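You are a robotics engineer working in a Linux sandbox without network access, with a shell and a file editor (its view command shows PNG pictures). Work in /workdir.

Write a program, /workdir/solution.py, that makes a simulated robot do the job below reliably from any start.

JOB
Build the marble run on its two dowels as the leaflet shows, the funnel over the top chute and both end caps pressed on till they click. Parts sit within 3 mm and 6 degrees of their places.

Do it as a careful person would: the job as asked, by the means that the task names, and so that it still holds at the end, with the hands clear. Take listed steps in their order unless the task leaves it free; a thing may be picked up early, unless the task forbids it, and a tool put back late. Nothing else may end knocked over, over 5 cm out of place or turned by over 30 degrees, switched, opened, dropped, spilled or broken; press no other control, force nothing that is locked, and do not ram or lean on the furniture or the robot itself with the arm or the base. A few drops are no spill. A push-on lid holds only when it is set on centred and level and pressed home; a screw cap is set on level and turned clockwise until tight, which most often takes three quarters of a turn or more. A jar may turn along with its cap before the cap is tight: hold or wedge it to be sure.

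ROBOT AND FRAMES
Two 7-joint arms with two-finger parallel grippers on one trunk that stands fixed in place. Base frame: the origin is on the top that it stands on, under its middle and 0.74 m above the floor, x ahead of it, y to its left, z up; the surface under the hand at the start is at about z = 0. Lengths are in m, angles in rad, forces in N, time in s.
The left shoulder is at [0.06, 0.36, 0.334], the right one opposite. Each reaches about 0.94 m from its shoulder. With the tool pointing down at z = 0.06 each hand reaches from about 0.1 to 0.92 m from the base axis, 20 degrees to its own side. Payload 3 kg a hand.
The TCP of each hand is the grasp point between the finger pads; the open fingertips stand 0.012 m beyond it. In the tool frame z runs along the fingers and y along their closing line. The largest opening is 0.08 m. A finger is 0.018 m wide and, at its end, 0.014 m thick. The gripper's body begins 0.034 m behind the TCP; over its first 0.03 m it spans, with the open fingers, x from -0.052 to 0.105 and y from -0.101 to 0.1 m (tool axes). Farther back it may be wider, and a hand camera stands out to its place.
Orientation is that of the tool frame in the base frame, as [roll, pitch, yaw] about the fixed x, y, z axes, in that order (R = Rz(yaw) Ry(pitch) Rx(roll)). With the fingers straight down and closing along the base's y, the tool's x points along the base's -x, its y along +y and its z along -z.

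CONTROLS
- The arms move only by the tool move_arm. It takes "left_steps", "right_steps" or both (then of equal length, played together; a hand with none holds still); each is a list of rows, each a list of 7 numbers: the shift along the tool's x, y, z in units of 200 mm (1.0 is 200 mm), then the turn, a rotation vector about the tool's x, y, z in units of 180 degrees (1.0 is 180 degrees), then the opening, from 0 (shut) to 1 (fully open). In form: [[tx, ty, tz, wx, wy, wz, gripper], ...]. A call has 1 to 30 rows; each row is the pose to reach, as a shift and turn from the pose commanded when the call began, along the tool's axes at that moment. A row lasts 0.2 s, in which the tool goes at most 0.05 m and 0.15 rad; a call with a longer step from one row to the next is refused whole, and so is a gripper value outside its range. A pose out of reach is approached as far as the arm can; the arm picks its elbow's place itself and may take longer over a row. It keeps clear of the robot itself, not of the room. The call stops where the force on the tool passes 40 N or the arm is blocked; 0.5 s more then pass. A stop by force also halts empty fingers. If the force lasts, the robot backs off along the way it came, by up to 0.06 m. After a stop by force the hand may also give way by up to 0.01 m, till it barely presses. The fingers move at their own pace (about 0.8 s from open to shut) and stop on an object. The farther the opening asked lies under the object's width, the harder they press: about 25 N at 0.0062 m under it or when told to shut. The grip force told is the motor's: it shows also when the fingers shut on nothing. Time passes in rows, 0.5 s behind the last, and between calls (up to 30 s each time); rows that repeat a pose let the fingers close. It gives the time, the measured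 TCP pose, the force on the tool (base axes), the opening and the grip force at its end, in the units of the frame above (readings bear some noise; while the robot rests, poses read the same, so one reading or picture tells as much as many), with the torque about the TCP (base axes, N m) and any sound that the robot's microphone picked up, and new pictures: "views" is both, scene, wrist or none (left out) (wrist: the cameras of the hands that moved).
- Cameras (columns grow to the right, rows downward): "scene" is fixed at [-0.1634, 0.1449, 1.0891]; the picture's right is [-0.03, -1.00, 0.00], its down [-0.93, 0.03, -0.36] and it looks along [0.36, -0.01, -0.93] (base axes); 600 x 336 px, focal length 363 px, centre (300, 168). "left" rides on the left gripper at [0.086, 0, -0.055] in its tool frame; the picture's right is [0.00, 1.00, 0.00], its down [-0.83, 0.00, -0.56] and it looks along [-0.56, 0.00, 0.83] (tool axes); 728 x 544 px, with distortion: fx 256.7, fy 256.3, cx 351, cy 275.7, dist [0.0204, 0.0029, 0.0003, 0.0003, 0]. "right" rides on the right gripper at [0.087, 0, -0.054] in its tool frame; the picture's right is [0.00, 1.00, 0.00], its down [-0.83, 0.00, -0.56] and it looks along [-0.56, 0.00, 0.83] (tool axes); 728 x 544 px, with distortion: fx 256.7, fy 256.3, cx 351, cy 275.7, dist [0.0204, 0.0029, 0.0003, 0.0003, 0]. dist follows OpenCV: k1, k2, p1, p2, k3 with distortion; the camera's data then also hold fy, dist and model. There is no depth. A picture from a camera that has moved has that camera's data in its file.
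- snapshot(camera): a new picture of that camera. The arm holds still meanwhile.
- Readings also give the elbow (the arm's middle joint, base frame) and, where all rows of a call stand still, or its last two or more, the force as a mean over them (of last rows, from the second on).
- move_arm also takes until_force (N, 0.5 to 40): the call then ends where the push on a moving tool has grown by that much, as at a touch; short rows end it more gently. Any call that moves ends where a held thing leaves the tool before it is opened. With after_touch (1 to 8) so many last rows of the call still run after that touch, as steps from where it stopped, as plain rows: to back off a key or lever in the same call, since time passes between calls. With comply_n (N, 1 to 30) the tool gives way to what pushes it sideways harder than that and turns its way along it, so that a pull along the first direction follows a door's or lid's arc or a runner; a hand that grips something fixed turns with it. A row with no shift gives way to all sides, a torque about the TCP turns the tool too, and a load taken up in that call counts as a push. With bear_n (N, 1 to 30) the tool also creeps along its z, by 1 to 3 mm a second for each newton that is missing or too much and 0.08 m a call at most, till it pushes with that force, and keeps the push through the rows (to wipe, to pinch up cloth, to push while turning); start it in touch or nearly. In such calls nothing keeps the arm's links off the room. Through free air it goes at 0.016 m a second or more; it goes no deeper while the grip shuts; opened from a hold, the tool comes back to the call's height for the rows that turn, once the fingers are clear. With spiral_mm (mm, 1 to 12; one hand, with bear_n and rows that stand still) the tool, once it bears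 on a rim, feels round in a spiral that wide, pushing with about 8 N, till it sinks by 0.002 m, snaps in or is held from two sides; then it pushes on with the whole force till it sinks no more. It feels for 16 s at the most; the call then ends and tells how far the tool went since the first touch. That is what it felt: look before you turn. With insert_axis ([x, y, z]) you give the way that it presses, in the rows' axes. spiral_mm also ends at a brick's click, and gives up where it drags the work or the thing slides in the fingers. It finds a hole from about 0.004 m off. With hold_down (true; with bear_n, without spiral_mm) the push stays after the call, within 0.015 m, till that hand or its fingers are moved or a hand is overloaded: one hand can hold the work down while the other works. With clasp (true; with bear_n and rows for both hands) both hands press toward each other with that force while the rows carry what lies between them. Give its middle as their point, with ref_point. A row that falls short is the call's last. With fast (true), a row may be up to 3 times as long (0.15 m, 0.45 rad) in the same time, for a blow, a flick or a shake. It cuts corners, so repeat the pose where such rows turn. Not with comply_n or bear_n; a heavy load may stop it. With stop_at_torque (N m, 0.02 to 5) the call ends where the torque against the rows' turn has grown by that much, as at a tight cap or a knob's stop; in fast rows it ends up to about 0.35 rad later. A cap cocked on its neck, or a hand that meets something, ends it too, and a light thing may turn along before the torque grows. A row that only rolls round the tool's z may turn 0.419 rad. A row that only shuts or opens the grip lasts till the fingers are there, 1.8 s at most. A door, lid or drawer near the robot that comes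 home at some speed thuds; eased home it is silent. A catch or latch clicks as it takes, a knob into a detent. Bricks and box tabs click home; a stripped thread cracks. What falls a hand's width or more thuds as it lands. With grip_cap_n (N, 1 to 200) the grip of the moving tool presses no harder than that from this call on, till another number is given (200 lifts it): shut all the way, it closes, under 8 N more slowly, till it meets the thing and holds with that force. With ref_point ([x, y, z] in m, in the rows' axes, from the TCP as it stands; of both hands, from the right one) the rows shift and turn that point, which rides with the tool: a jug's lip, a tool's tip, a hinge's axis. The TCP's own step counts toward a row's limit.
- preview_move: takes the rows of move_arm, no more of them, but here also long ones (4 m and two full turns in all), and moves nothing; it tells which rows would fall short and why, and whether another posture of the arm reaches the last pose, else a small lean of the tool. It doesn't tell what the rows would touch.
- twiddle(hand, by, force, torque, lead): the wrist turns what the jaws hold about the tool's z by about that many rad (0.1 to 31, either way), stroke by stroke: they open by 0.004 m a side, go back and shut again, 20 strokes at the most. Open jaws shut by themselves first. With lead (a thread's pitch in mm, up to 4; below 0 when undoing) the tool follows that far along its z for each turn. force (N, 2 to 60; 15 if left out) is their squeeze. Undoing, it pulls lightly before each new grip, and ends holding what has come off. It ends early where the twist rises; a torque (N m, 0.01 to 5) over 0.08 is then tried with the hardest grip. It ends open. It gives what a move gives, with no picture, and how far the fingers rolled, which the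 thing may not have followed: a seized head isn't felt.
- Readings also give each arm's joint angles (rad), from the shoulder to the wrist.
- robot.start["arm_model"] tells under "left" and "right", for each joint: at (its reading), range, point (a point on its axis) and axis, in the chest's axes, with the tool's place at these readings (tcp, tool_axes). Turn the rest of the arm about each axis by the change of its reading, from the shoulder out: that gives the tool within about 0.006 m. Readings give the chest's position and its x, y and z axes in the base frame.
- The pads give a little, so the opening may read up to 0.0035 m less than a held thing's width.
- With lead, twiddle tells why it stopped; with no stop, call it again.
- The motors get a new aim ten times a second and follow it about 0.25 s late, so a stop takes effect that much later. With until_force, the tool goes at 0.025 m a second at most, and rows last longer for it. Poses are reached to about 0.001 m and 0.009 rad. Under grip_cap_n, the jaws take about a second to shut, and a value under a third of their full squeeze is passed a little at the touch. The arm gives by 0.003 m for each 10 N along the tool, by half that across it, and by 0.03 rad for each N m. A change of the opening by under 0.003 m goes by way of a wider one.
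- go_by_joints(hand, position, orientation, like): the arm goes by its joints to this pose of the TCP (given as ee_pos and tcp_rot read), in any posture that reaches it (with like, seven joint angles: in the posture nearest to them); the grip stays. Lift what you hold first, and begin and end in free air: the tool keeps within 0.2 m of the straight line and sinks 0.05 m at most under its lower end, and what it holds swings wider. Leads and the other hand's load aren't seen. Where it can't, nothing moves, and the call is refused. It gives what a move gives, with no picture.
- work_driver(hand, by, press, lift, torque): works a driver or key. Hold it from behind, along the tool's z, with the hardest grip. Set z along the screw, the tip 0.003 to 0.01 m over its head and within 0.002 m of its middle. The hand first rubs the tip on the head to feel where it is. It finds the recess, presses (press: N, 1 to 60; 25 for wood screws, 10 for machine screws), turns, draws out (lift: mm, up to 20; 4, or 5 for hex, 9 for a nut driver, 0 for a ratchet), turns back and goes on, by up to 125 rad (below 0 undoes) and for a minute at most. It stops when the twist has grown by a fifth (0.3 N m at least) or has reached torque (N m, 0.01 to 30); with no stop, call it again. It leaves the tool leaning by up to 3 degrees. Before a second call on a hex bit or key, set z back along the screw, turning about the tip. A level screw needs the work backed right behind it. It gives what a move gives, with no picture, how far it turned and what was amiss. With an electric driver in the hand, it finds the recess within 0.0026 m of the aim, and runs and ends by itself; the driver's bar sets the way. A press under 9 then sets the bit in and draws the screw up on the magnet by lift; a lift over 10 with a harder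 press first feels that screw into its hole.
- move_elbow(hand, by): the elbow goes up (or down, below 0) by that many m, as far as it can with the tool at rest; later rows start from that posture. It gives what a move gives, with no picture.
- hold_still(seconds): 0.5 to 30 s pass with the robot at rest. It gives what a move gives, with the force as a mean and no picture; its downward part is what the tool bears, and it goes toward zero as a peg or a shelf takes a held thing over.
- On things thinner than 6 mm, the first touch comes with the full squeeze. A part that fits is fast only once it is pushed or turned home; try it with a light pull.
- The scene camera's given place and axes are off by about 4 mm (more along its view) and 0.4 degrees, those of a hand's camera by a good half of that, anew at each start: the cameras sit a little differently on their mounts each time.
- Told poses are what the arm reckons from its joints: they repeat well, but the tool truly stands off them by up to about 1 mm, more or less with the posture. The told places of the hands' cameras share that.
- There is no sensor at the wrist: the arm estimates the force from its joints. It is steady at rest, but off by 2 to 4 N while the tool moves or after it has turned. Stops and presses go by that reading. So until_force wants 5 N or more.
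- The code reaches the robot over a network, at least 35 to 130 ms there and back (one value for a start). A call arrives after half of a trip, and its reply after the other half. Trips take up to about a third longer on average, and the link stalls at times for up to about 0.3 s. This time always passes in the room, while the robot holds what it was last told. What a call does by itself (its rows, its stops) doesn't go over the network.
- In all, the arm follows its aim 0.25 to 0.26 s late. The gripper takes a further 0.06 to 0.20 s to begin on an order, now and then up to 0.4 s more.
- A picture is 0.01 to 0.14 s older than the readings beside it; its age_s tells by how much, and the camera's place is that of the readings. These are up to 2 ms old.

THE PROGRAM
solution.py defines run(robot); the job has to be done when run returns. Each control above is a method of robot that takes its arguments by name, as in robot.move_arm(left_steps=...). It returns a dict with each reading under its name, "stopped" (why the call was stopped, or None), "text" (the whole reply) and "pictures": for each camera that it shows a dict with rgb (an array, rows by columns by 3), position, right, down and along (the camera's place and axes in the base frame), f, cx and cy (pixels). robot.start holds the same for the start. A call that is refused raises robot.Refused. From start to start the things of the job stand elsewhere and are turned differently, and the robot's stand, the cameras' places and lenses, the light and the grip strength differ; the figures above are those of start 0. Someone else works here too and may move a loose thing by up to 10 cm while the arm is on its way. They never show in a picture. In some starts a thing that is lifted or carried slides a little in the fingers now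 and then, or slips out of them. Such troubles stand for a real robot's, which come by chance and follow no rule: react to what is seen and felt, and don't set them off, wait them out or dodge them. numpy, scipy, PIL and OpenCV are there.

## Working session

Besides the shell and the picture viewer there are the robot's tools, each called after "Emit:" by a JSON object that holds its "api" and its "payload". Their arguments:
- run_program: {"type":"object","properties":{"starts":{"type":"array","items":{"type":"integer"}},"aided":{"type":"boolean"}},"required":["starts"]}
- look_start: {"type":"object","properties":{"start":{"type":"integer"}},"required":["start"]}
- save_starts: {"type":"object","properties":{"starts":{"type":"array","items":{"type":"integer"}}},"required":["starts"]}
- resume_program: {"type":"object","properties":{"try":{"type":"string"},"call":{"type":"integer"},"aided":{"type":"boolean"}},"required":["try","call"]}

Start 0 reads:
time_s: 0.0
left_ee_pos: [0.3772, 0.4942, 0.2873]
left_tcp_rot: [3.142, 0.0, 3.14]
left_force: [0.0, 0.0, 0.0]
left_moment: [0.0, 0.0, 0.0]
left_gripper_width: 0.08
left_gripper_force: 0.0
left_joint angles: [-0.457, -0.592, 0.058, 2.759, 0.038, 0.974, -0.433]
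left_elbow: [-0.0338, 0.3079, 0.642]
right_ee_pos: [0.4847, 0.0175, 0.3498]
right_tcp_rot: [-3.141, 0.0, 3.142]
right_force: [0.0, 0.0, 0.0]
right_moment: [0.0, 0.0, 0.0]
right_gripper_width: 0.08
right_gripper_force: 0.1
right_joint angles: [0.646, 0.049, 0.082, 1.962, -0.005, 1.131, 0.73]
right_elbow: [0.1341, -0.2961, 0.6461]
chest position: [-0.0, -0.0001, 0.3341]
chest axes: [[1.0, 0.0, 0.0], [0.0, 1.0, 0.0], [0.0, 0.0, 1.0]]
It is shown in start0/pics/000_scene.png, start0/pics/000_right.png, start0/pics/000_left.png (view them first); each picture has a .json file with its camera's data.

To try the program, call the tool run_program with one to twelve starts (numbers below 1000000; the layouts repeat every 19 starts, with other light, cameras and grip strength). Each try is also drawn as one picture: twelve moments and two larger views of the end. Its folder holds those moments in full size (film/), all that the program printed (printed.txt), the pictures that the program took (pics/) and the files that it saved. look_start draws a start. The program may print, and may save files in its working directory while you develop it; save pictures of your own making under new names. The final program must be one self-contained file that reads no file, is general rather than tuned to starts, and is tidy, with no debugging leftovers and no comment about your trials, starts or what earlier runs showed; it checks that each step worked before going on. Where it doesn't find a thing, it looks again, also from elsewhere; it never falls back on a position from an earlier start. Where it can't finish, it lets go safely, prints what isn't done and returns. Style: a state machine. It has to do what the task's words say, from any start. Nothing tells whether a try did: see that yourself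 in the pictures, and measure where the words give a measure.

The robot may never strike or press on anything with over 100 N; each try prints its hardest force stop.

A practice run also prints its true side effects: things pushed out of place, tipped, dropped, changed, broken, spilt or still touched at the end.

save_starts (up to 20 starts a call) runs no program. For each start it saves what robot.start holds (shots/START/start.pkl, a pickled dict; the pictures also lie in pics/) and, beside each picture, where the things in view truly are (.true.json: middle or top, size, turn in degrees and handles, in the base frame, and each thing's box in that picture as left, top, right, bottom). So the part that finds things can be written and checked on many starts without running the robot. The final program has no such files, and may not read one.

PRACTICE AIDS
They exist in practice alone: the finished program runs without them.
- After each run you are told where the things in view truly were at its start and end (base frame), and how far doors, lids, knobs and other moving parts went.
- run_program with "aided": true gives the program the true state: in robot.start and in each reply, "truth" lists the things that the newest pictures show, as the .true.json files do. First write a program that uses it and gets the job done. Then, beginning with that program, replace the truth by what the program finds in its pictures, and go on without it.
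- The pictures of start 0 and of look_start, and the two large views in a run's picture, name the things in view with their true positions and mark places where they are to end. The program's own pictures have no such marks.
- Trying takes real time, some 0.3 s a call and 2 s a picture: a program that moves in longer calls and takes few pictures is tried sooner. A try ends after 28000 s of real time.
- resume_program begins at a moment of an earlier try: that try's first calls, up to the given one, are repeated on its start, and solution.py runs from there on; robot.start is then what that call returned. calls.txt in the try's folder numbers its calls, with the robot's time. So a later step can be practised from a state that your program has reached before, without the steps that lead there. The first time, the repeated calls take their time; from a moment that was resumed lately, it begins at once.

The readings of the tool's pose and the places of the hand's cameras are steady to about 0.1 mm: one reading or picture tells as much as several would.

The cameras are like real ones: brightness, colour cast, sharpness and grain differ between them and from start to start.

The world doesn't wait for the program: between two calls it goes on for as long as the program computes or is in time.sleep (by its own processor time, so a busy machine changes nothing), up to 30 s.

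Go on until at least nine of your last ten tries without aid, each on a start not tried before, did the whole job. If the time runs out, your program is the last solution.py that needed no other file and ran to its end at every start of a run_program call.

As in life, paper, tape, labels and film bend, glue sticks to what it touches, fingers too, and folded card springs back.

```bash
cd /workdir; ls -laR . | head -50; cat start0/pics/*.json
```

```text
.:
total 16
drwxr-xr-x  4 agent agent 4096 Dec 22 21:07 .
drwxr-xr-x 22 root  root  4096 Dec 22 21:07 ..
drwxr-xr-x  2 agent agent 4096 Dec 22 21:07 pics
drwxr-xr-x  3 agent agent 4096 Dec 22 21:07 start0

./pics:
total 8
drwxr-xr-x 2 agent agent 4096 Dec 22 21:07 .
drwxr-xr-x 4 agent agent 4096 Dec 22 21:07 ..

./start0:
total 12
drwxr-xr-x 3 agent agent 4096 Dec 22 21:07 .
drwxr-xr-x 4 agent agent 4096 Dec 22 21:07 ..
drwxr-xr-x 2 agent agent 4096 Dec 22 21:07 pics

./start0/pics:
total 1420
drwxr-xr-x 2 agent agent   4096 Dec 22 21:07 .
drwxr-xr-x 3 agent agent   4096 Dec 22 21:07 ..
-rw-r--r-- 1 agent agent    269 Jan  1  1970 000_left.json
-rw-r--r-- 1 agent agent 561647 Jan  1  1970 000_left.png
-rw-r--r-- 1 agent agent    269 Jan  1  1970 000_right.json
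-rw-r--r-- 1 agent agent 536189 Jan  1  1970 000_right.png
-rw-r--r-- 1 agent agent    200 Jan  1  1970 000_scene.json
-rw-r--r-- 1 agent agent 328972 Jan  1  1970 000_scene.png
{"position": [0.2918, 0.4942, 0.3422], "right": [0.0018, 1.0, 0.0012], "down": [0.8262, -0.0021, 0.5634], "along": [0.5634, 0.0, -0.8262], "f": 256.7, "cx": 351.0, "cy": 275.7, "fy": 256.3, "dist": [0.0204, 0.0029, 0.0003, 0.0003, 0], "model": "radial", "age_s": 0.036}{"position": [0.3977, 0.017, 0.4035], "right": [0.0002, 1.0, 0.0014], "down": [0.8262, -0.001, 0.5635], "along": [0.5635, 0.0011, -0.8262], "f": 256.7, "cx": 351.0, "cy": 275.7, "fy": 256.3, "dist": [0.0204, 0.0029, 0.0003, 0.0003, 0], "model": "radial", "age_s": 0.04}{"position": [-0.1634, 0.1449, 1.0891], "right": [-0.0301, -0.9995, 0.0], "down": [-0.9327, 0.0281, -0.3596], "along": [0.3594, -0.0108, -0.9331], "f": 363.1, "cx": 300.0, "cy": 168.0, "age_s": 0.075}
```

View /workdir/start0/pics/000_scene.png

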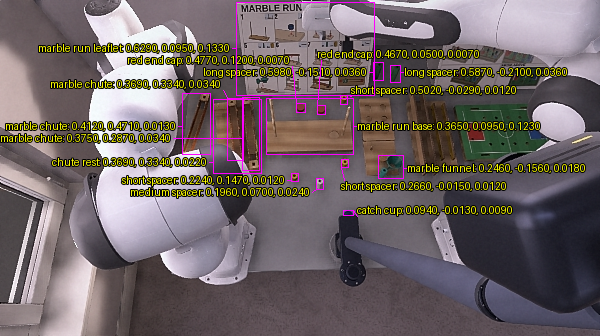

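View /workdir/start0/pics/000_right.png

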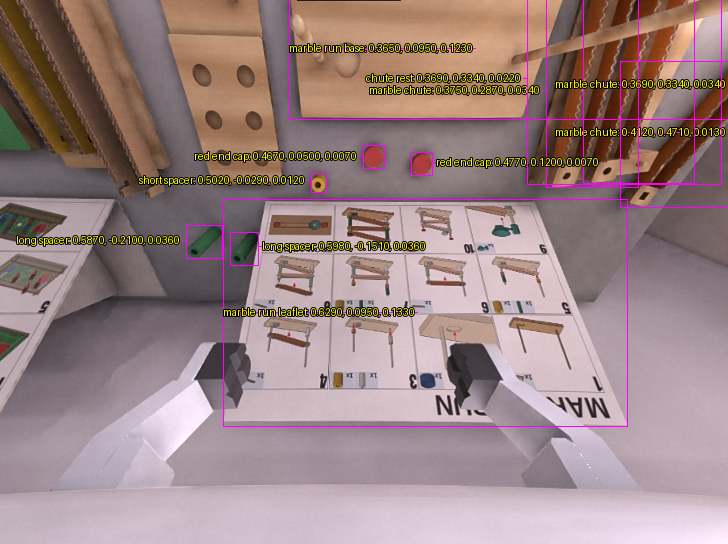

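View /workdir/start0/pics/000_left.png

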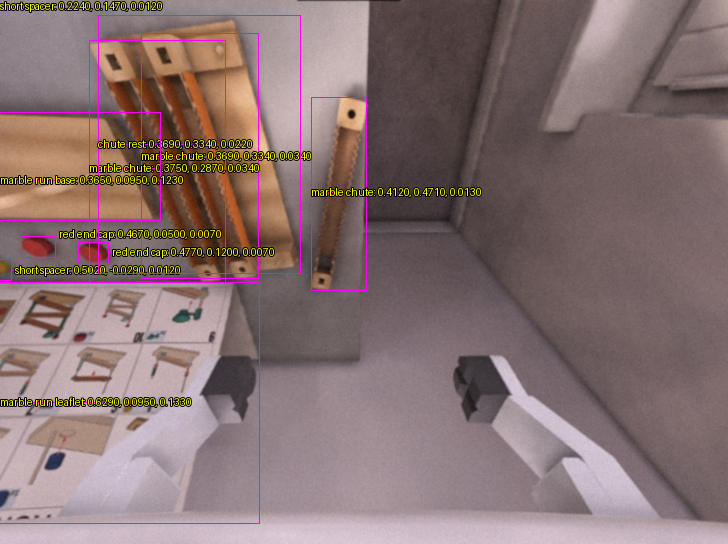

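Emit:
{"api": "save_starts", "payload": {"starts": [0,1,2,3,4,5,6,7,8,9,10,11,12,13,14,15,16,17,18]}}

```text
shots/0: start.pkl, pics/000_scene.true.json, pics/000_right.true.json, pics/000_left.true.json
shots/1: start.pkl, pics/000_scene.true.json, pics/000_right.true.json, pics/000_left.true.json
shots/2: start.pkl, pics/000_scene.true.json, pics/000_right.true.json, pics/000_left.true.json
shots/3: start.pkl, pics/000_scene.true.json, pics/000_right.true.json, pics/000_left.true.json
shots/4: start.pkl, pics/000_scene.true.json, pics/000_right.true.json, pics/000_left.true.json
shots/5: start.pkl, pics/000_scene.true.json, pics/000_right.true.json, pics/000_left.true.json
shots/6: start.pkl, pics/000_scene.true.json, pics/000_right.true.json, pics/000_left.true.json
shots/7: start.pkl, pics/000_scene.true.json, pics/000_right.true.json, pics/000_left.true.json
shots/8: start.pkl, pics/000_scene.true.json, pics/000_right.true.json, pics/000_left.true.json
shots/9: start.pkl, pics/000_scene.true.json, pics/000_right.true.json, pics/000_left.true.json
shots/10: start.pkl, pics/000_scene.true.json, pics/000_right.true.json, pics/000_left.true.json
shots/11: start.pkl, pics/000_scene.true.json, pics/000_right.true.json, pics/000_left.true.json
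shots/12: start.pkl, pics/000_scene.true.json, pics/000_right.true.json, pics/000_left.true.json
shots/13: start.pkl, pics/000_scene.true.json, pics/000_right.true.json, pics/000_left.true.json
shots/14: start.pkl, pics/000_scene.true.json, pics/000_right.true.json, pics/000_left.true.json
shots/15: start.pkl, pics/000_scene.true.json, pics/000_right.true.json, pics/000_left.true.json
shots/16: start.pkl, pics/000_scene.true.json, pics/000_right.true.json, pics/000_left.true.json
shots/17: start.pkl, pics/000_scene.true.json, pics/000_right.true.json, pics/000_left.true.json
shots/18: start.pkl, pics/000_scene.true.json, pics/000_right.true.json, pics/000_left.true.json
```

```bash
cd /workdir; ls -R shots | head -40; nproc; free -g; python3 -c "import cv2, numpy, scipy; print(cv2.__version__, numpy.__version__, scipy.__version__)"; python3 --version; pip list 2>/dev/null
```

```text
shots:
0
1
10
11
12
13
14
15
16
17
18
2
3
4
5
6
7
8
9

shots/0:
pics
start.pkl

shots/0/pics:
000_left.json
000_left.png
000_left.true.json
000_right.json
000_right.png
000_right.true.json
000_scene.json
000_scene.png
000_scene.true.json

shots/1:
pics
start.pkl

2
               total        used        free      shared  buff/cache   available
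Mem:               3           0           3           0           0           3
Swap:              0           0           0
4.12.0 2.3.5 1.16.1
Python 3.13.15
```

```bash
cd /workdir; cat shots/0/pics/000_scene.true.json; echo; cat shots/0/pics/000_right.true.json | head -c 3000; python3 -c "
import pickle
d=pickle.load(open('shots/0/start.pkl','rb'))
for k,v in d.items():
    if k!='pictures': print(k,':',v)
for k,v in d['pictures'].items(): print(k,{a:(b if a!='rgb' else b.shape) for a,b in v.items()})
"
```

```text
{"time_s": 0.0, "things": [{"name": "catch cup", "centre": [0.094, -0.013, 0.009], "size": [0.03, 0.03, 0.018], "yaw": 116.0, "tilt": 0, "foot_top_z": [0.0, 0.018], "box": [343, 210, 353, 215]}, {"name": "short spacer", "centre": [0.266, -0.015, 0.012], "size": [0.02, 0.02, 0.024], "yaw": -46.0, "tilt": 0, "foot_top_z": [0.0, 0.024], "box": [341, 159, 348, 167]}, {"name": "medium spacer", "centre": [0.196, 0.07, 0.024], "size": [0.02, 0.02, 0.048], "yaw": 163.0, "tilt": 0, "foot_top_z": [0.0, 0.048], "box": [316, 178, 323, 189]}, {"name": "marble chute", "centre": [0.412, 0.471, 0.013], "size": [0.246, 0.028, 0.044], "yaw": -12.0, "tilt": 7, "foot_top_z": [-0.024, 0.05], "box": [182, 93, 210, 154]}, {"name": "short spacer", "centre": [0.502, -0.029, 0.012], "size": [0.02, 0.02, 0.024], "yaw": 147.0, "tilt": 0, "foot_top_z": [0.0, 0.024], "box": [340, 95, 347, 104]}, {"name": "long spacer", "centre": [0.598, -0.151, 0.036], "size": [0.02, 0.02, 0.072], "yaw": -106.0, "tilt": 0, "foot_top_z": [0.0, 0.072], "box": [373, 62, 383, 80]}, {"name": "marble chute", "centre": [0.369, 0.334, 0.034], "size": [0.246, 0.028, 0.044], "yaw": -173.0, "tilt": 0, "foot_top_z": [0.012, 0.056], "box": [227, 98, 243, 160]}, {"name": "short spacer", "centre": [0.224, 0.147, 0.012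], "size": [0.02, 0.02, 0.024], "yaw": 57.0, "tilt": 0, "foot_top_z": [0.0, 0.024], "box": [291, 173, 298, 181]}, {"name": "long spacer", "centre": [0.587, -0.21, 0.036], "size": [0.02, 0.02, 0.072], "yaw": -59.0, "tilt": 0, "foot_top_z": [0.0, 0.072], "box": [390, 65, 400, 82]}, {"name": "marble chute", "centre": [0.375, 0.287, 0.034], "size": [0.246, 0.028, 0.044], "yaw": -173.0, "tilt": 0, "foot_top_z": [0.012, 0.056], "box": [242, 97, 259, 170]}, {"name": "marble funnel", "centre": [0.246, -0.156, 0.018], "size": [0.082, 0.052, 0.038], "yaw": -53.0, "tilt": 14, "foot_top_z": [-0.012, 0.048], "box": [378, 155, 403, 178]}, {"name": "red end cap", "centre": [0.477, 0.12, 0.007], "size": [0.028, 0.028, 0.013], "yaw": 174.0, "tilt": 0, "foot_top_z": [0.0, 0.013], "box": [296, 103, 305, 112]}, {"name": "red end cap", "centre": [0.467, 0.05, 0.007], "size": [0.028, 0.028, 0.013], "yaw": 144.0, "tilt": 0, "foot_top_z": [0.0, 0.013], "box": [317, 105, 325, 114]}, {"name": "marble run leaflet", "centre": [0.629, 0.095, 0.133], "size": [0.42, 0.193, 0.265], "yaw": -90.0, "tilt": 0, "foot_top_z": [0.0, 0.265], "box": [236, 2, 374, 95]}, {"name": "chute rest", "centre": [0.369, 0.334, 0.022], "size": [0.13, 0.26, 0.044], "yaw": -83.0, "tilt": 0, "foot_top_z": [0.0, 0.044], "box": [213, 99, 261, 173]}, {"name": "marble run base", "centre": [0.365, 0.095, 0.123], "size": [0.28, 0.11, 0.246], "yaw": -90.0, "tilt": 0, "foot_top_z": [0.0, 0.247], "box": [266, 98, 353, 154]}]}
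{"time_s": 0.0, "things": [{"name": "catch cup", "centre": [0.094, -0.013, 0.009], "size": [0.03, 0.03, 0.018], "yaw": 116.0, "tilt": 0, "foot_top_z": [0.0, 0.018]}, {"name": "short spacer", "centre": [0.266, -0.015, 0.012], "size": [0.02, 0.02, 0.024], "yaw": -46.0, "tilt": 0, "foot_top_z": [0.0, 0.024]}, {"name": "medium spacer", "centre": [0.196, 0.07, 0.024], "size": [0.02, 0.02, 0.048], "yaw": 163.0, "tilt": 0, "foot_top_z": [0.0, 0.048]}, {"name": "marble chute", "centre": [0.412, 0.471, 0.013], "size": [0.246, 0.028, 0.044], "yaw": -12.0, "tilt": 7, "foot_top_z": [-0.024, 0.05], "box": [620, 61, 738, 207]}, {"name": "short spacer", "centre": [0.502, -0.029, 0.012], "size": [0.02, 0.02, 0.024], "yaw": 147.0, "tilt": 0, "foot_top_z": [0.0, 0.024], "box": [311, 173, 326, 192]}, {"name": "long spacer", "centre": [0.598, -0.151, 0.036], "size": [0.02, 0.02, 0.072], "yaw": -106.0, "tilt": 0, "foot_top_z": [0.0, 0.072], "box": [230, 232, 258, 265]}, {"name": "marble chute", "centre": [0.369, 0.334, 0.034], "size": [0.246, 0.028, 0.044], "yaw": -173.0, "tilt": 0, "foot_top_z": [0.012, 0.056], "box": [583, -13, 694, 183]}, {"name": "short spacer", "centre": [0.224, 0.147, 0.012], "size": [0.02, 0.02, 0.024], "yaw": 57.0, "tilt": 0, "foot_top_z": [0.0, 0.024]}, {"name": "long spacer", "centre": [0.587, -0.21, 0.036], "size": [0.02, 0.02, 0.072], "yaw": -59.0, "tilt": 0, "foot_top_z": [0.0, 0.072], "box": [186, 225, 222, 258]}, {"name": "marble chute", "centre": [0.375, 0.287, 0.034], "size": [0.246, 0.028, 0.044], "yaw": -173.0, "tilt": 0, "foot_top_z": [0.012, 0.056], "box": [546, -9, 638, 187]}, {"name": "marble funnel", "centre": [0.246, -0.156, 0.018], "size": [0.082, 0.052, 0.038], "yaw": -53.0, "tilt": 14, "foot_top_z": [-0.012, 0.048]}, {"name": "red end cap", "centre":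 [0.477, 0.12, 0.007], "size": [0.028, 0.028, 0.013], "yaw": 174.0, "tilt": 0, "foot_top_z": [0.0, 0.013], "box": [411, 152, 432, 175]}, {"name": "red end cap", "centre": [0.467, 0.05, 0.007], "size": [0.028, 0.028, 0.013], "yaw": 144.0, "tilt": 0, "foot_top_z": [0.0, 0.013], "box": [363, 145, 384, 168]}, {"name": "marble run leaflet", "centre": [0.629, 0.095, 0.133], "size": [0.42, 0.193, 0.265], "yaw": -90.0, "tilt": 0, "foot_top_z": [0.0, 0.265], "box": [223, 199, 627, 426]}, {"name": "chute rest", "centre": [0.369, 0.334, 0.022], "size": [0.13, 0.26, 0.044], "yaw": -83.0, "tilt": 0, "foot_top_z": [0.0, 0.044], "box": [527, -15, 721, 184]}, {"name": "marble run base", "centre": [0.365, 0.095, 0.123], "size": [0.28, 0.11, 0.246], "yaw": -90.0, "tilt": 0, "foot_top_z": [0.0, 0.247], "box": [289, -17, 745, 119]}]}stopped : None
text : time_s: 0.0
left_ee_pos: [0.3772, 0.4942, 0.2873]
left_tcp_rot: [3.142, 0.0, 3.14]
left_force: [0.0, 0.0, 0.0]
left_moment: [0.0, 0.0, 0.0]
left_gripper_width: 0.08
left_gripper_force: 0.0
left_joint angles: [-0.457, -0.592, 0.058, 2.759, 0.038, 0.974, -0.433]
left_elbow: [-0.0338, 0.3079, 0.642]
right_ee_pos: [0.4847, 0.0175, 0.3498]
right_tcp_rot: [-3.141, 0.0, 3.142]
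right_force: [0.0, 0.0, 0.0]
right_moment: [0.0, 0.0, 0.0]
right_gripper_width: 0.08
right_gripper_force: 0.1
right_joint angles: [0.646, 0.049, 0.082, 1.962, -0.005, 1.131, 0.73]
right_elbow: [0.1341, -0.2961, 0.6461]
chest position: [-0.0, -0.0001, 0.3341]
chest axes: [[1.0, 0.0, 0.0], [0.0, 1.0, 0.0], [0.0, 0.0, 1.0]]
time_s : 0.0
left_ee_pos : [0.3772, 0.4942, 0.2873]
left_tcp_rot : [3.142, 0.0, 3.14]
left_force : [0.0, 0.0, 0.0]
left_moment : [0.0, 0.0, 0.0]
left_gripper_width : 0.08
left_gripper_force : 0.0
left_joint angles : [-0.457, -0.592, 0.058, 2.759, 0.038, 0.974, -0.433]
left_elbow : [-0.0338, 0.3079, 0.642]
right_ee_pos : [0.4847, 0.0175, 0.3498]
right_tcp_rot : [-3.141, 0.0, 3.142]
right_force : [0.0, 0.0, 0.0]
right_moment : [0.0, 0.0, 0.0]
right_gripper_width : 0.08
right_gripper_force : 0.1
right_joint angles : [0.646, 0.049, 0.082, 1.962, -0.005, 1.131, 0.73]
right_elbow : [0.1341, -0.2961, 0.6461]
chest position : [-0.0, -0.0001, 0.3341]
chest axes : [[1.0, 0.0, 0.0], [0.0, 1.0, 0.0], [0.0, 0.0, 1.0]]
arm_model : {'left': {'at': [-0.45693, -0.59079, 0.05707, 2.75884, 0.03892, 0.97372, -0.43302], 'range': [[-2.86234, 2.86234], [-1.72788, 1.72788], [-2.86234, 2.86234], [0.10472, 3.03687], [-2.86234, 2.86234], [-0.57596, 3.12414], [-3.64774, 2.07694]], 'point': [[0.06, 0.36, 0.0], [0.06, 0.36, 0.0], [-0.098, 0.2823, 0.2625], [-0.0345, 0.3083, 0.3084], [0.2973, 0.4575, 0.1604], [0.2973, 0.4575, 0.1604], [0.3773, 0.4942, 0.0534]], 'axis': [[0.0, 0.0, -1.0], [-0.4412, 0.8974, 0.0], [0.4999, 0.2458, -0.8305], [-0.398, 0.9168, 0.0318], [-0.751, -0.3455, 0.5627], [-0.4182, 0.9084, -0.0004], [0.0003, 0.0005, 1.0]], 'slides': [False, False, False, False, False, False, False], 'tcp': [0.3772, 0.4942, -0.0466], 'tool_axes': [[-1.0, 0.0016, 0.0003], [0.0016, 1.0,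 -0.0005], [-0.0003, -0.0005, -1.0]]}, 'right': {'at': [0.64612, 0.04852, 0.08168, 1.96192, -0.00436, 1.13132, 0.72955], 'range': [[-2.86234, 2.86234], [-1.72788, 1.72788], [-2.86234, 2.86234], [0.10472, 3.03687], [-2.86234, 2.86234], [-0.57596, 3.12414], [-3.64774, 2.07694]], 'point': [[0.06, -0.36, 0.0], [0.06, -0.36, 0.0], [0.0722, -0.3508, 0.3157], [0.1338, -0.2959, 0.3117], [0.4192, -0.0412, 0.2229], [0.4192, -0.0412, 0.2229], [0.4848, 0.0175, 0.1159]], 'axis': [[0.0, 0.0, 1.0], [-0.6021, 0.7984, 0.0], [0.0388, 0.0292, 0.9988], [-0.6651, 0.7467, 0.004], [0.6746, 0.6032, -0.4255], [-0.6665, 0.7455, 0.0], [0.0, -0.0001, -1.0]], 'slides': [False, False, False, False, False, False, False], 'tcp': [0.4848, 0.0175, 0.0159], 'tool_axes': [[-1.0, -0.0001, 0.0], [-0.0001, 1.0, -0.0001], [0.0, -0.0001, -1.0]]}}
scene {'position': array([-0.1634,  0.1449,  1.0891]), 'right': array([-0.0301, -0.9995,  0.    ]), 'down': array([-0.9327,  0.0281, -0.3596]), 'along': array([ 0.3594, -0.0108, -0.9331]), 'f': 363.1, 'cx': 300.0, 'cy': 168.0, 'age_s': 0.075, 'rgb': (336, 600, 3)}
right {'position': array([0.3977, 0.017 , 0.4035]), 'right': array([2.0e-04, 1.0e+00, 1.4e-03]), 'down': array([ 0.8262, -0.001 ,  0.5635]), 'along': array([ 0.5635,  0.0011, -0.8262]), 'f': 256.7, 'cx': 351.0, 'cy': 275.7, 'fy': 256.3, 'dist': array([0.0204, 0.0029, 0.0003, 0.0003, 0.    ]), 'model': 'radial', 'age_s': 0.04, 'rgb': (544, 728, 3)}
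left {'position': array([0.2918, 0.4942, 0.3422]), 'right': array([0.0018, 1.    , 0.0012]), 'down': array([ 0.8262, -0.0021,  0.5634]), 'along': array([ 0.5634,  0.    , -0.8262]), 'f': 256.7, 'cx': 351.0, 'cy': 275.7, 'fy': 256.3, 'dist': array([0.0204, 0.0029, 0.0003, 0.0003, 0.    ]), 'model': 'radial', 'age_s': 0.036, 'rgb': (544, 728, 3)}
```

```bash
cd /workdir; python3 -c "
import cv2, numpy as np
ims=[cv2.imread(f'shots/{i}/pics/000_scene.png') for i in range(19)]
ims.append(ims[0]*0)
for k in range(4):
    s=ims[k*6:k*6+6]
    while len(s)<6: s.append(ims[0]*0)
    cv2.imwrite(f'/tmp/sc{k}.png',np.vstack([np.hstack(s[j*2:j*2+2]) for j in range(3)]))
cv2.imwrite('/tmp/s0.png',cv2.resize(ims[0],None,fx=3,fy=3,interpolation=cv2.INTER_CUBIC))
"
```

```text
(no output)
```

View /tmp/s0.png

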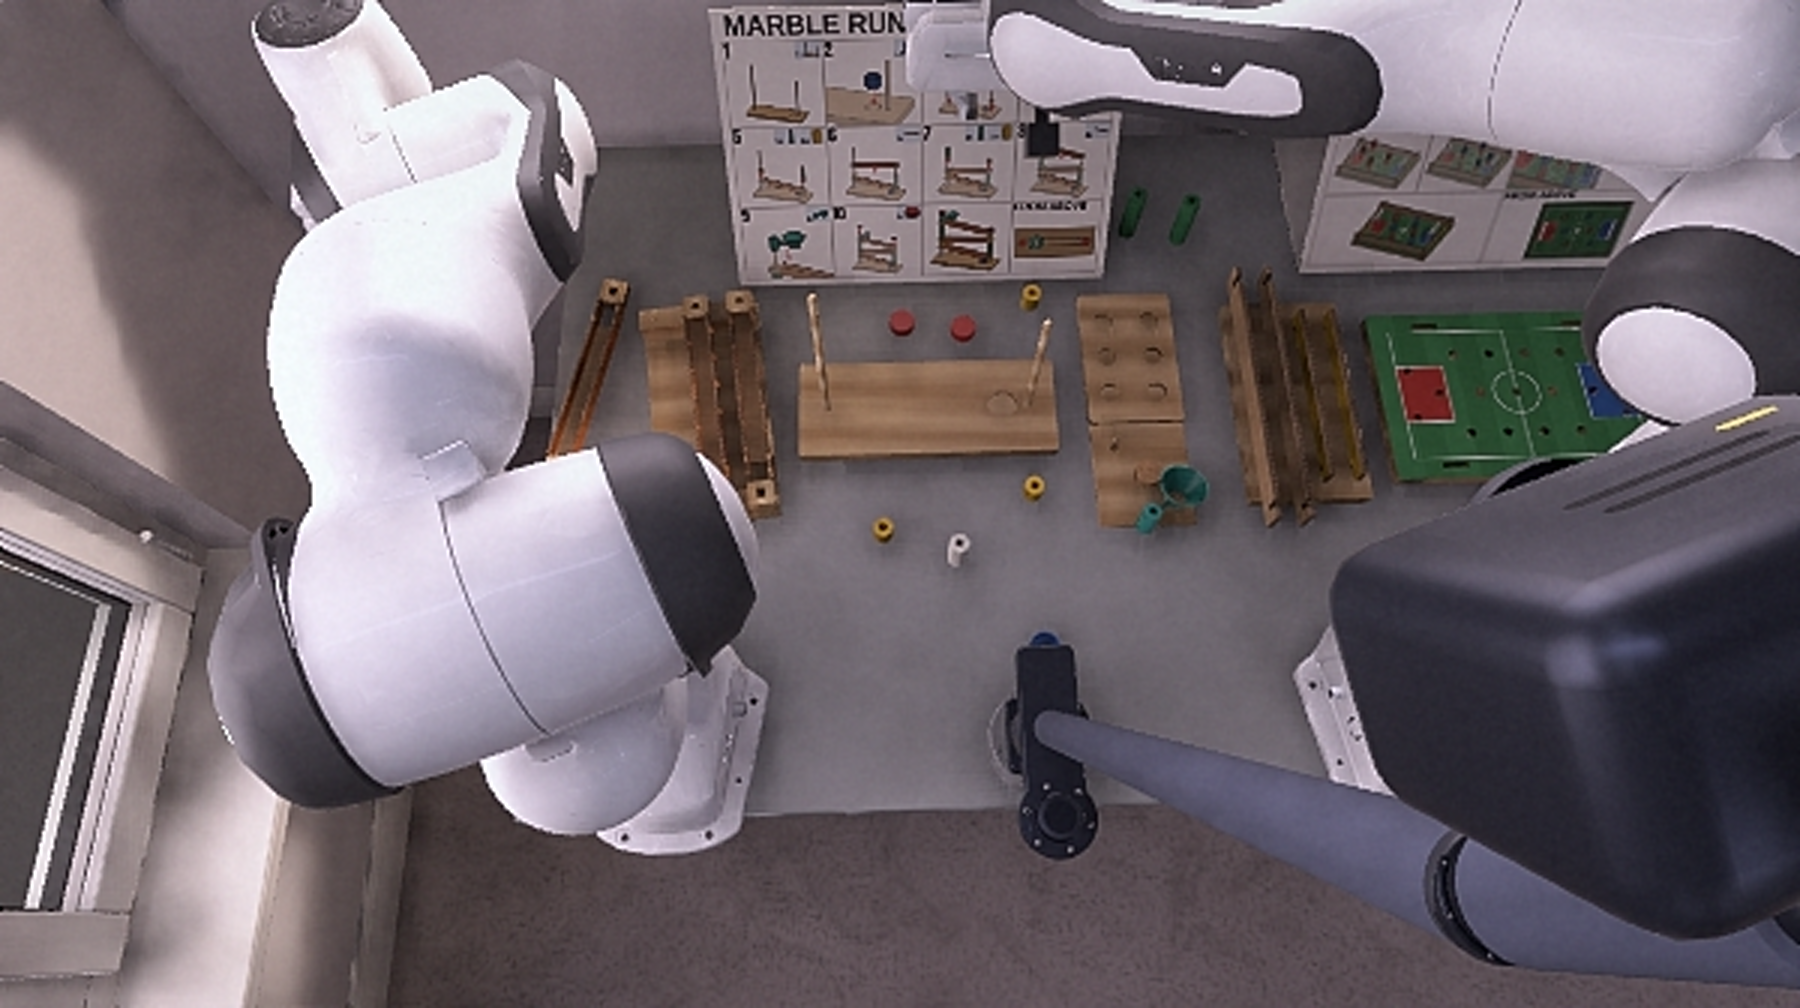

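View /tmp/sc0.png

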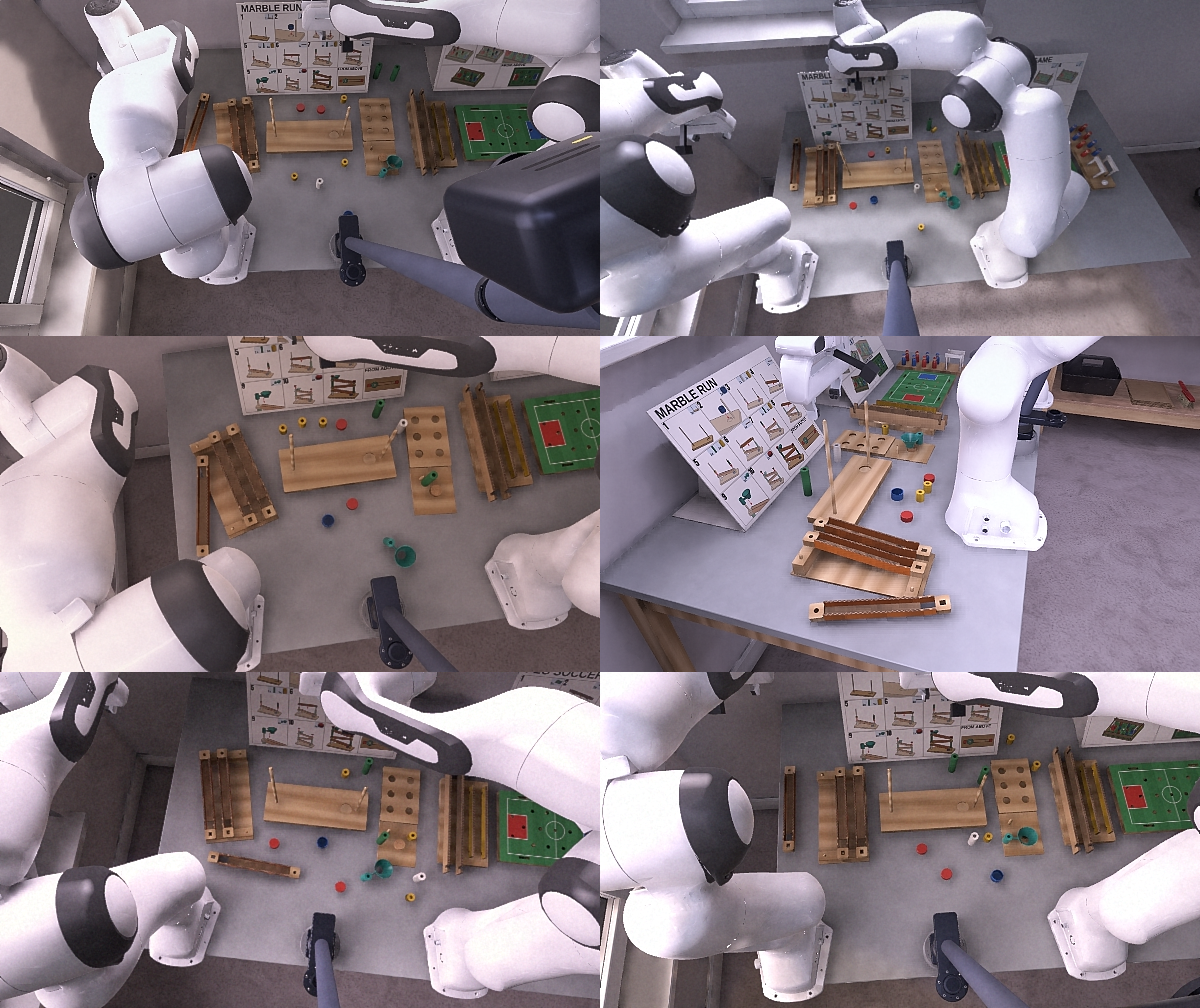

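View /tmp/sc1.png

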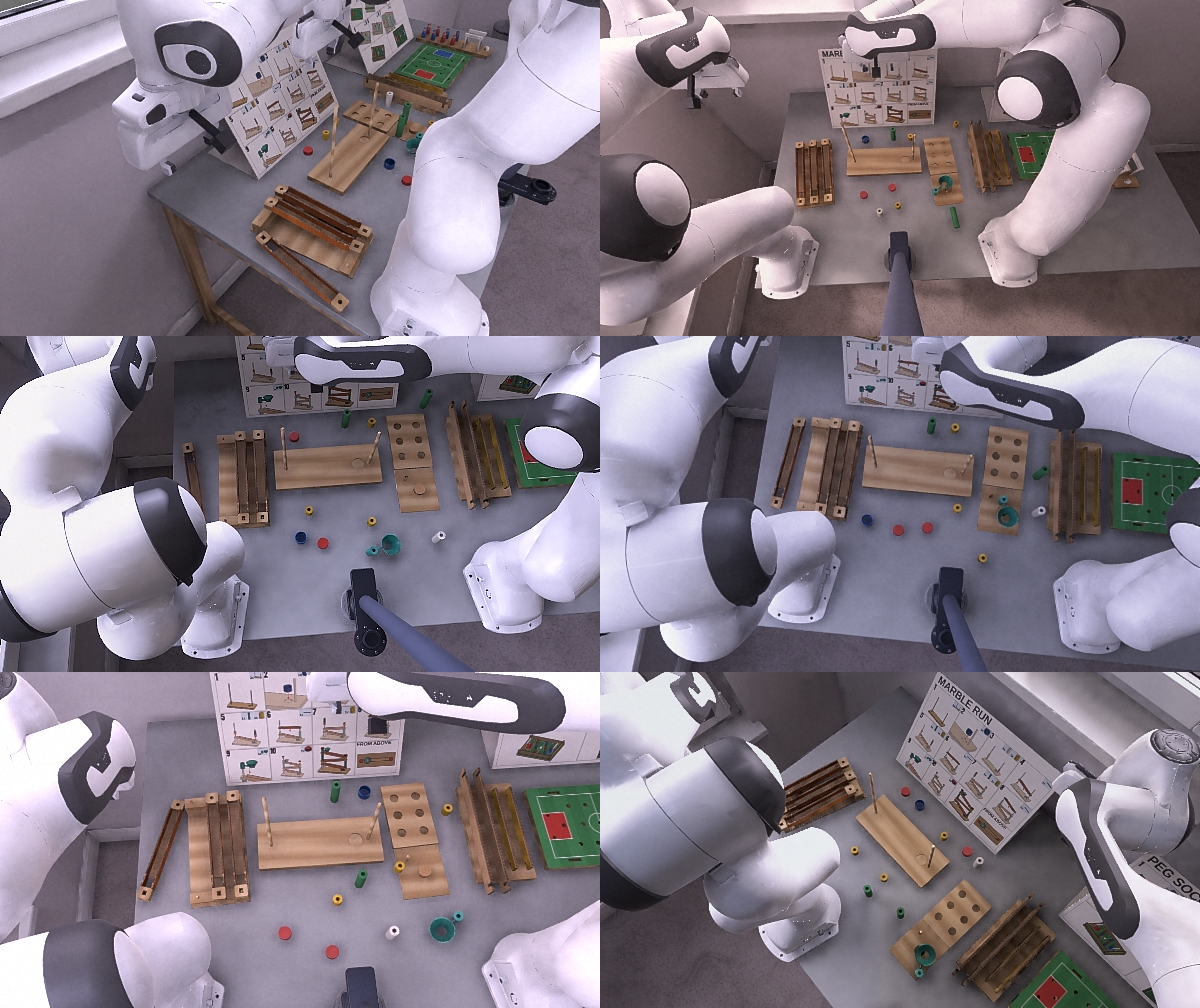

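View /tmp/sc2.png

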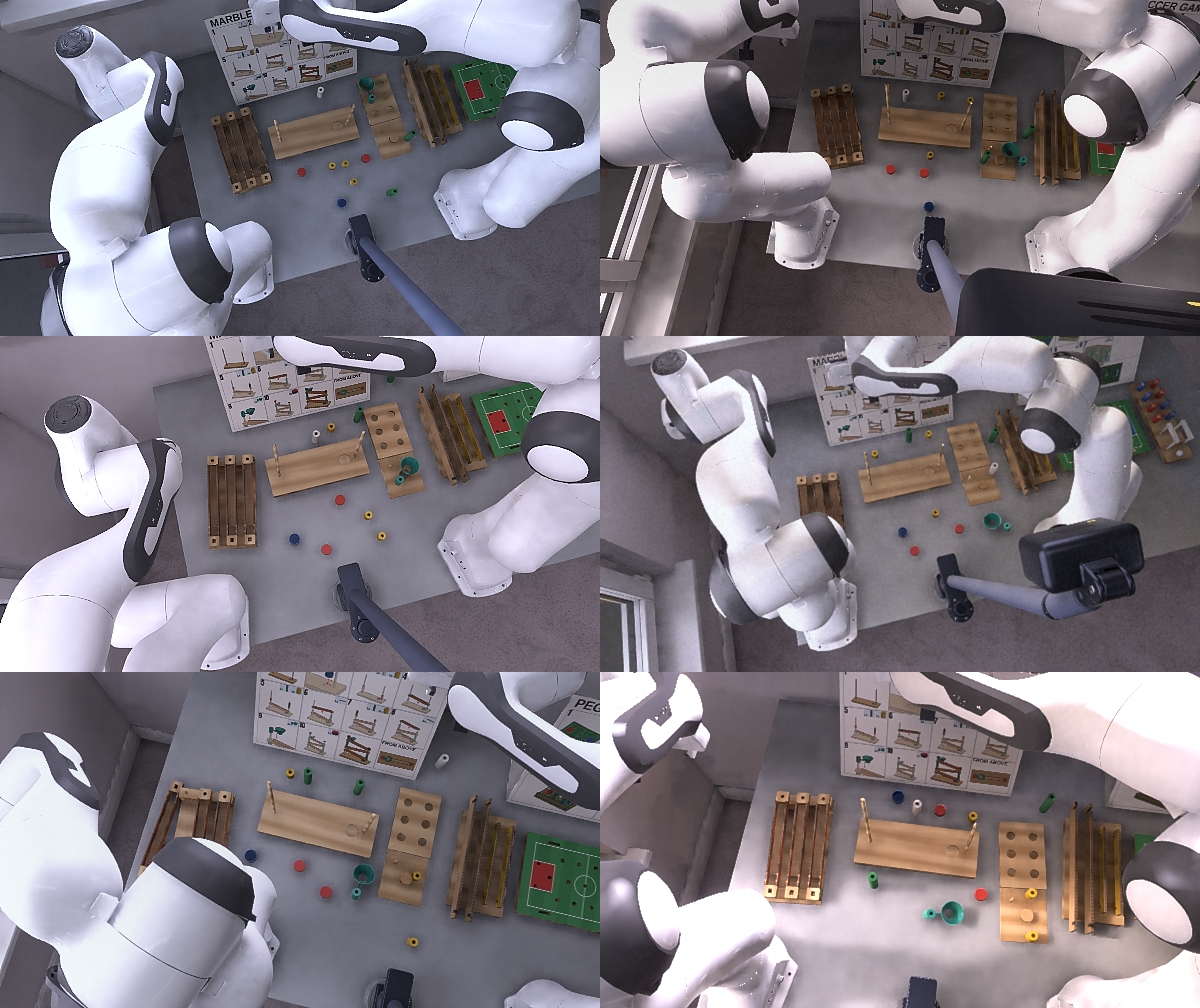

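```bash
cd /workdir; python3 -c "
import json,pickle
for i in range(19):
    d=pickle.load(open(f'shots/{i}/start.pkl','rb'))
    print('---',i,d['left_ee_pos'],d['left_tcp_rot'],d['right_ee_pos'],d['right_tcp_rot'],d['pictures']['scene']['position'],d['chest position'])
    T={}
    for c in ['scene','left','right']:
        for t in json.load(open(f'shots/{i}/pics/000_{c}.true.json'))['things']:
            T[(t['name'],tuple(t['centre']))]=t
    for k in sorted(T):
        t=T[k]; print('  ',t['name'],t['centre'],t['yaw'],t['tilt'], t['size'] if i<2 or 'base' in t['name'] else '')
" > /tmp/all.txt; head -120 /tmp/all.txt
```

```text
--- 0 [0.3772, 0.4942, 0.2873] [3.142, 0.0, 3.14] [0.4847, 0.0175, 0.3498] [-3.141, 0.0, 3.142] [-0.1634  0.1449  1.0891] [-0.0, -0.0001, 0.3341]
   catch cup [0.094, -0.013, 0.009] 116.0 0 [0.03, 0.03, 0.018]
   chute rest [0.369, 0.334, 0.022] -83.0 0 [0.13, 0.26, 0.044]
   long spacer [0.587, -0.21, 0.036] -59.0 0 [0.02, 0.02, 0.072]
   long spacer [0.598, -0.151, 0.036] -106.0 0 [0.02, 0.02, 0.072]
   marble chute [0.369, 0.334, 0.034] -173.0 0 [0.246, 0.028, 0.044]
   marble chute [0.375, 0.287, 0.034] -173.0 0 [0.246, 0.028, 0.044]
   marble chute [0.412, 0.471, 0.013] -12.0 7 [0.246, 0.028, 0.044]
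   marble funnel [0.246, -0.156, 0.018] -53.0 14 [0.082, 0.052, 0.038]
   marble run base [0.365, 0.095, 0.123] -90.0 0 [0.28, 0.11, 0.246]
   marble run leaflet [0.629, 0.095, 0.133] -90.0 0 [0.42, 0.193, 0.265]
   medium spacer [0.196, 0.07, 0.024] 163.0 0 [0.02, 0.02, 0.048]
   red end cap [0.467, 0.05, 0.007] 144.0 0 [0.028, 0.028, 0.013]
   red end cap [0.477, 0.12, 0.007] 174.0 0 [0.028, 0.028, 0.013]
   short spacer [0.224, 0.147, 0.012] 57.0 0 [0.02, 0.02, 0.024]
   short spacer [0.266, -0.015, 0.012] -46.0 0 [0.02, 0.02, 0.024]
   short spacer [0.502, -0.029, 0.012] 147.0 0 [0.02, 0.02, 0.024]
--- 1 [0.4037, 0.537, 0.2781] [-3.142, 0.0, 3.141] [0.6318, 0.0758, 0.2443] [3.141, 0.0, 3.141] [-0.0948 -0.0062  0.8937] [0.0, -0.0003, 0.3341]
   catch cup [0.253, 0.066, 0.009] 34.0 0 [0.03, 0.03, 0.018]
   chute rest [0.38, 0.272, 0.022] -90.0 0 [0.13, 0.26, 0.044]
   long spacer [0.341, -0.269, 0.036] 90.0 0 [0.02, 0.02, 0.072]
   long spacer [0.572, -0.194, 0.036] -51.0 0 [0.02, 0.02, 0.072]
   marble chute [0.38, 0.224, 0.034] -180.0 0 [0.246, 0.028, 0.044]
   marble chute [0.38, 0.272, 0.034] -180.0 0 [0.246, 0.028, 0.044]
   marble chute [0.446, 0.381, 0.013] 3.0 7 [0.246, 0.028, 0.044]
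   marble funnel [0.222, -0.218, 0.016] -140.0 18 [0.082, 0.052, 0.038]
   marble run base [0.365, 0.045, 0.123] -90.0 0 [0.28, 0.11, 0.246]
   marble run leaflet [0.622, 0.095, 0.133] -90.0 0 [0.42, 0.193, 0.265]
   medium spacer [0.278, -0.101, 0.024] -56.0 0 [0.02, 0.02, 0.048]
   red end cap [0.239, 0.146, 0.007] 159.0 0 [0.028, 0.028, 0.013]
   red end cap [0.461, 0.068, 0.007] 101.0 0 [0.028, 0.028, 0.013]
   short spacer [0.13, -0.098, 0.012] 94.0 0 [0.02, 0.02, 0.024]
   short spacer [0.47, -0.003, 0.012] -109.0 0 [0.02, 0.02, 0.024]
   short spacer [0.561, -0.216, 0.009] 41.0 90 [0.02, 0.02, 0.024]
--- 2 [0.4013, 0.5386, 0.2594] [-3.142, 0.0, -3.142] [0.527, 0.0818, 0.3176] [3.142, 0.0, -3.14] [0.0593 0.1742 1.0229] [-0.0001, -0.0002, 0.3342]
   catch cup [0.226, 0.089, 0.009] -26.0 0 
   chute rest [0.358, 0.304, 0.022] -74.0 0 
   long spacer [0.287, -0.165, 0.04] 151.0 0 
   long spacer [0.484, -0.076, 0.036] 172.0 0 
   marble chute [0.306, 0.385, 0.017] -6.0 9 
   marble chute [0.358, 0.304, 0.034] -164.0 0 
   marble chute [0.371, 0.258, 0.034] -164.0 0 
   marble funnel [0.129, -0.065, 0.014] -141.0 14 
   marble run base [0.365, 0.045, 0.123] -90.0 0 [0.28, 0.11, 0.246]
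   marble run leaflet [0.623, 0.051, 0.133] -91.0 0 
   medium spacer [0.435, -0.129, 0.024] 90.0 0 
   red end cap [0.259, 0.023, 0.007] 60.0 0 
   red end cap [0.469, 0.016, 0.007] -172.0 0 
   short spacer [0.474, 0.166, 0.012] -139.0 0 
   short spacer [0.478, 0.063, 0.012] 104.0 0 
   short spacer [0.486, 0.115, 0.012] -126.0 0 
--- 3 [0.3602, 0.4551, 0.2855] [3.141, 0.0, 3.142] [0.5545, 0.0766, 0.3255] [3.142, 0.0, -3.141] [0.0053 1.1335 0.6189] [0.0001, -0.0, 0.3341]
   catch cup [0.256, 0.334, 0.009] -60.0 0 
   chute rest [0.251, 0.571, 0.022] -89.0 0 
   long spacer [0.468, 0.385, 0.036] 159.0 0 
   long spacer [0.599, 0.092, 0.036] 172.0 0 
   marble chute [0.182, 0.674, 0.016] -161.0 15 
   marble chute [0.251, 0.571, 0.034] -179.0 0 
   marble chute [0.252, 0.523, 0.034] -179.0 0 
   marble funnel [0.283, 0.096, 0.023] 69.0 0 
   marble run base [0.365, 0.345, 0.123] -90.0 0 [0.28, 0.11, 0.246]
   marble run leaflet [0.629, 0.345, 0.133] -90.0 0 
   medium spacer [0.461, 0.219, 0.024] -3.0 0 
   red end cap [0.2, 0.241, 0.007] 86.0 0 
   red end cap [0.212, 0.405, 0.007] -146.0 0 
   short spacer [0.193, 0.288, 0.012] -27.0 0 
   short spacer [0.201, 0.328, 0.012] 92.0 0 
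   short spacer [0.387, 0.034, 0.012] -70.0 0 
--- 4 [0.4156, 0.5223, 0.3542] [-3.141, 0.002, -3.142] [0.4851, 0.0033, 0.3407] [3.141, 0.0, 3.142] [0.0209 0.0499 1.0672] [-0.0, -0.0001, 0.3341]
   catch cup [0.266, 0.018, 0.009] -37.0 0 
   long spacer [0.287, -0.137, 0.04] -176.0 0 
   long spacer [0.488, -0.083, 0.036] -155.0 0 
   marble chute [0.185, 0.194, 0.013] 85.0 7 
   marble chute [0.361, 0.343, 0.034] -168.0 0 
   marble chute [0.371, 0.296, 0.034] -168.0 0 
   marble funnel [0.2, -0.131, 0.014] -56.0 14 
   marble run base [0.365, 0.045, 0.123] -90.0 0 [0.28, 0.11, 0.246]
   marble run leaflet [0.629, 0.045, 0.133] -90.0 0 
   medium spacer [0.196, -0.242, 0.024] -110.0 0 
   red end cap [0.152, -0.04, 0.007] -68.0 0 
   red end cap [0.25, 0.148, 0.007] 153.0 0 
   short spacer [0.143, -0.223, 0.012] 177.0 0 
   short spacer [0.307, -0.22, 0.016] -79.0 0 
   short spacer [0.47, -0.027, 0.012] -138.0 0 
   spacer rack [0.365, -0.185, 0.015] -90.0 0 
--- 5 [0.5376, 0.4271, 0.3147] [-3.141, 0.0, 3.141] [0.4844, -0.0251, 0.3395] [-3.142, 0.0, 3.141] [-0.0787  0.109   1.059 ] [0.0, 0.0, 0.3338]
   catch cup [0.173, -0.153, 0.009] 109.0 0 
   chute rest [0.365, 0.235, 0.022] -90.0 0 
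   long spacer [0.445, -0.148, 0.036] 18.0 0 
   long spacer [0.488, -0.072, 0.036] -86.0 0 
   marble chute [0.365, 0.187, 0.034] -180.0 0 
   marble chute [0.365, 0.235, 0.034] -180.0 0 
   marble chute [0.397, 0.377, 0.013] -180.0 7 
   marble funnel [0.265, -0.223, 0.023] -96.0 0 
   marble run base [0.365, -0.005, 0.123] -90.0 0 [0.28, 0.11, 0.246]
   marble run leaflet [0.621, 0.006, 0.133] -90.0 0 
   medium spacer [0.271, -0.102, 0.024] 92.0 0 
   red end cap [0.187, -0.026, 0.007] 167.0 0 
   red end cap [0.258, 0.032, 0.007] -73.0 0 
   short spacer [0.276, -0.143, 0.012] 91.0 0 
   short spacer [0.478, -0.305, 0.012] 81.0 0 
   short spacer [0.567, -0.247, 0.012] 20.0 0 
--- 6 [0.4642, 0.4858, 0.2886] [-3.141, 0.0, 3.141] [0.4838, 0.0361, 0.2747] [-3.141, 0.0, 3.142] [0.0273 0.782  0.7121] [-0.0001, 0.0001, 0.334]
   catch cup [0.262, 0.01, 0.009] 92.0 0 
   chute rest [0.31, 0.325, 0.022] -84.0 0 
   long spacer [0.296, -0.128, 0.04] 175.0 0 
   long spacer [0.31, -0.195, 0.04] 76.0 0 
   marble chute [0.276, 0.426, 0.015] -8.0 9 
   marble chute [0.31, 0.325, 0.034] -174.0 0 
   marble chute [0.315, 0.277, 0.034] -174.0 0 
   marble funnel [0.232, -0.101, 0.016] 97.0 18 
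   marble run base [0.365, 0.045, 0.123] -90.0 0 [0.28, 0.11, 0.246]
   marble run leaflet [0.619, 0.051, 0.133] -90.0 0 
   medium spacer [0.396, -0.265, 0.024] -103.0 0 
   red end cap [0.197, 0.04, 0.007] 122.0 0 
   red end cap [0.479, 0.091, 0.007] 82.0 0 
   short spacer [0.23, -0.217, 0.016] 129.0 0 
   short spacer [0.472, 0.007, 0.012] -163.0 0 
   short spacer [0.483, -0.068, 0.012] 134.0 0 
--- 7 [0.4195, 0.4737, 0.3489] [-3.141, -0.002, 3.142] [0.5586, 0.0432, 0.2913] [-3.142, 0.0, 3.14] [-0.0979 -0.0027  0.8908] [-0.0001, 0.0, 0.3341]
```

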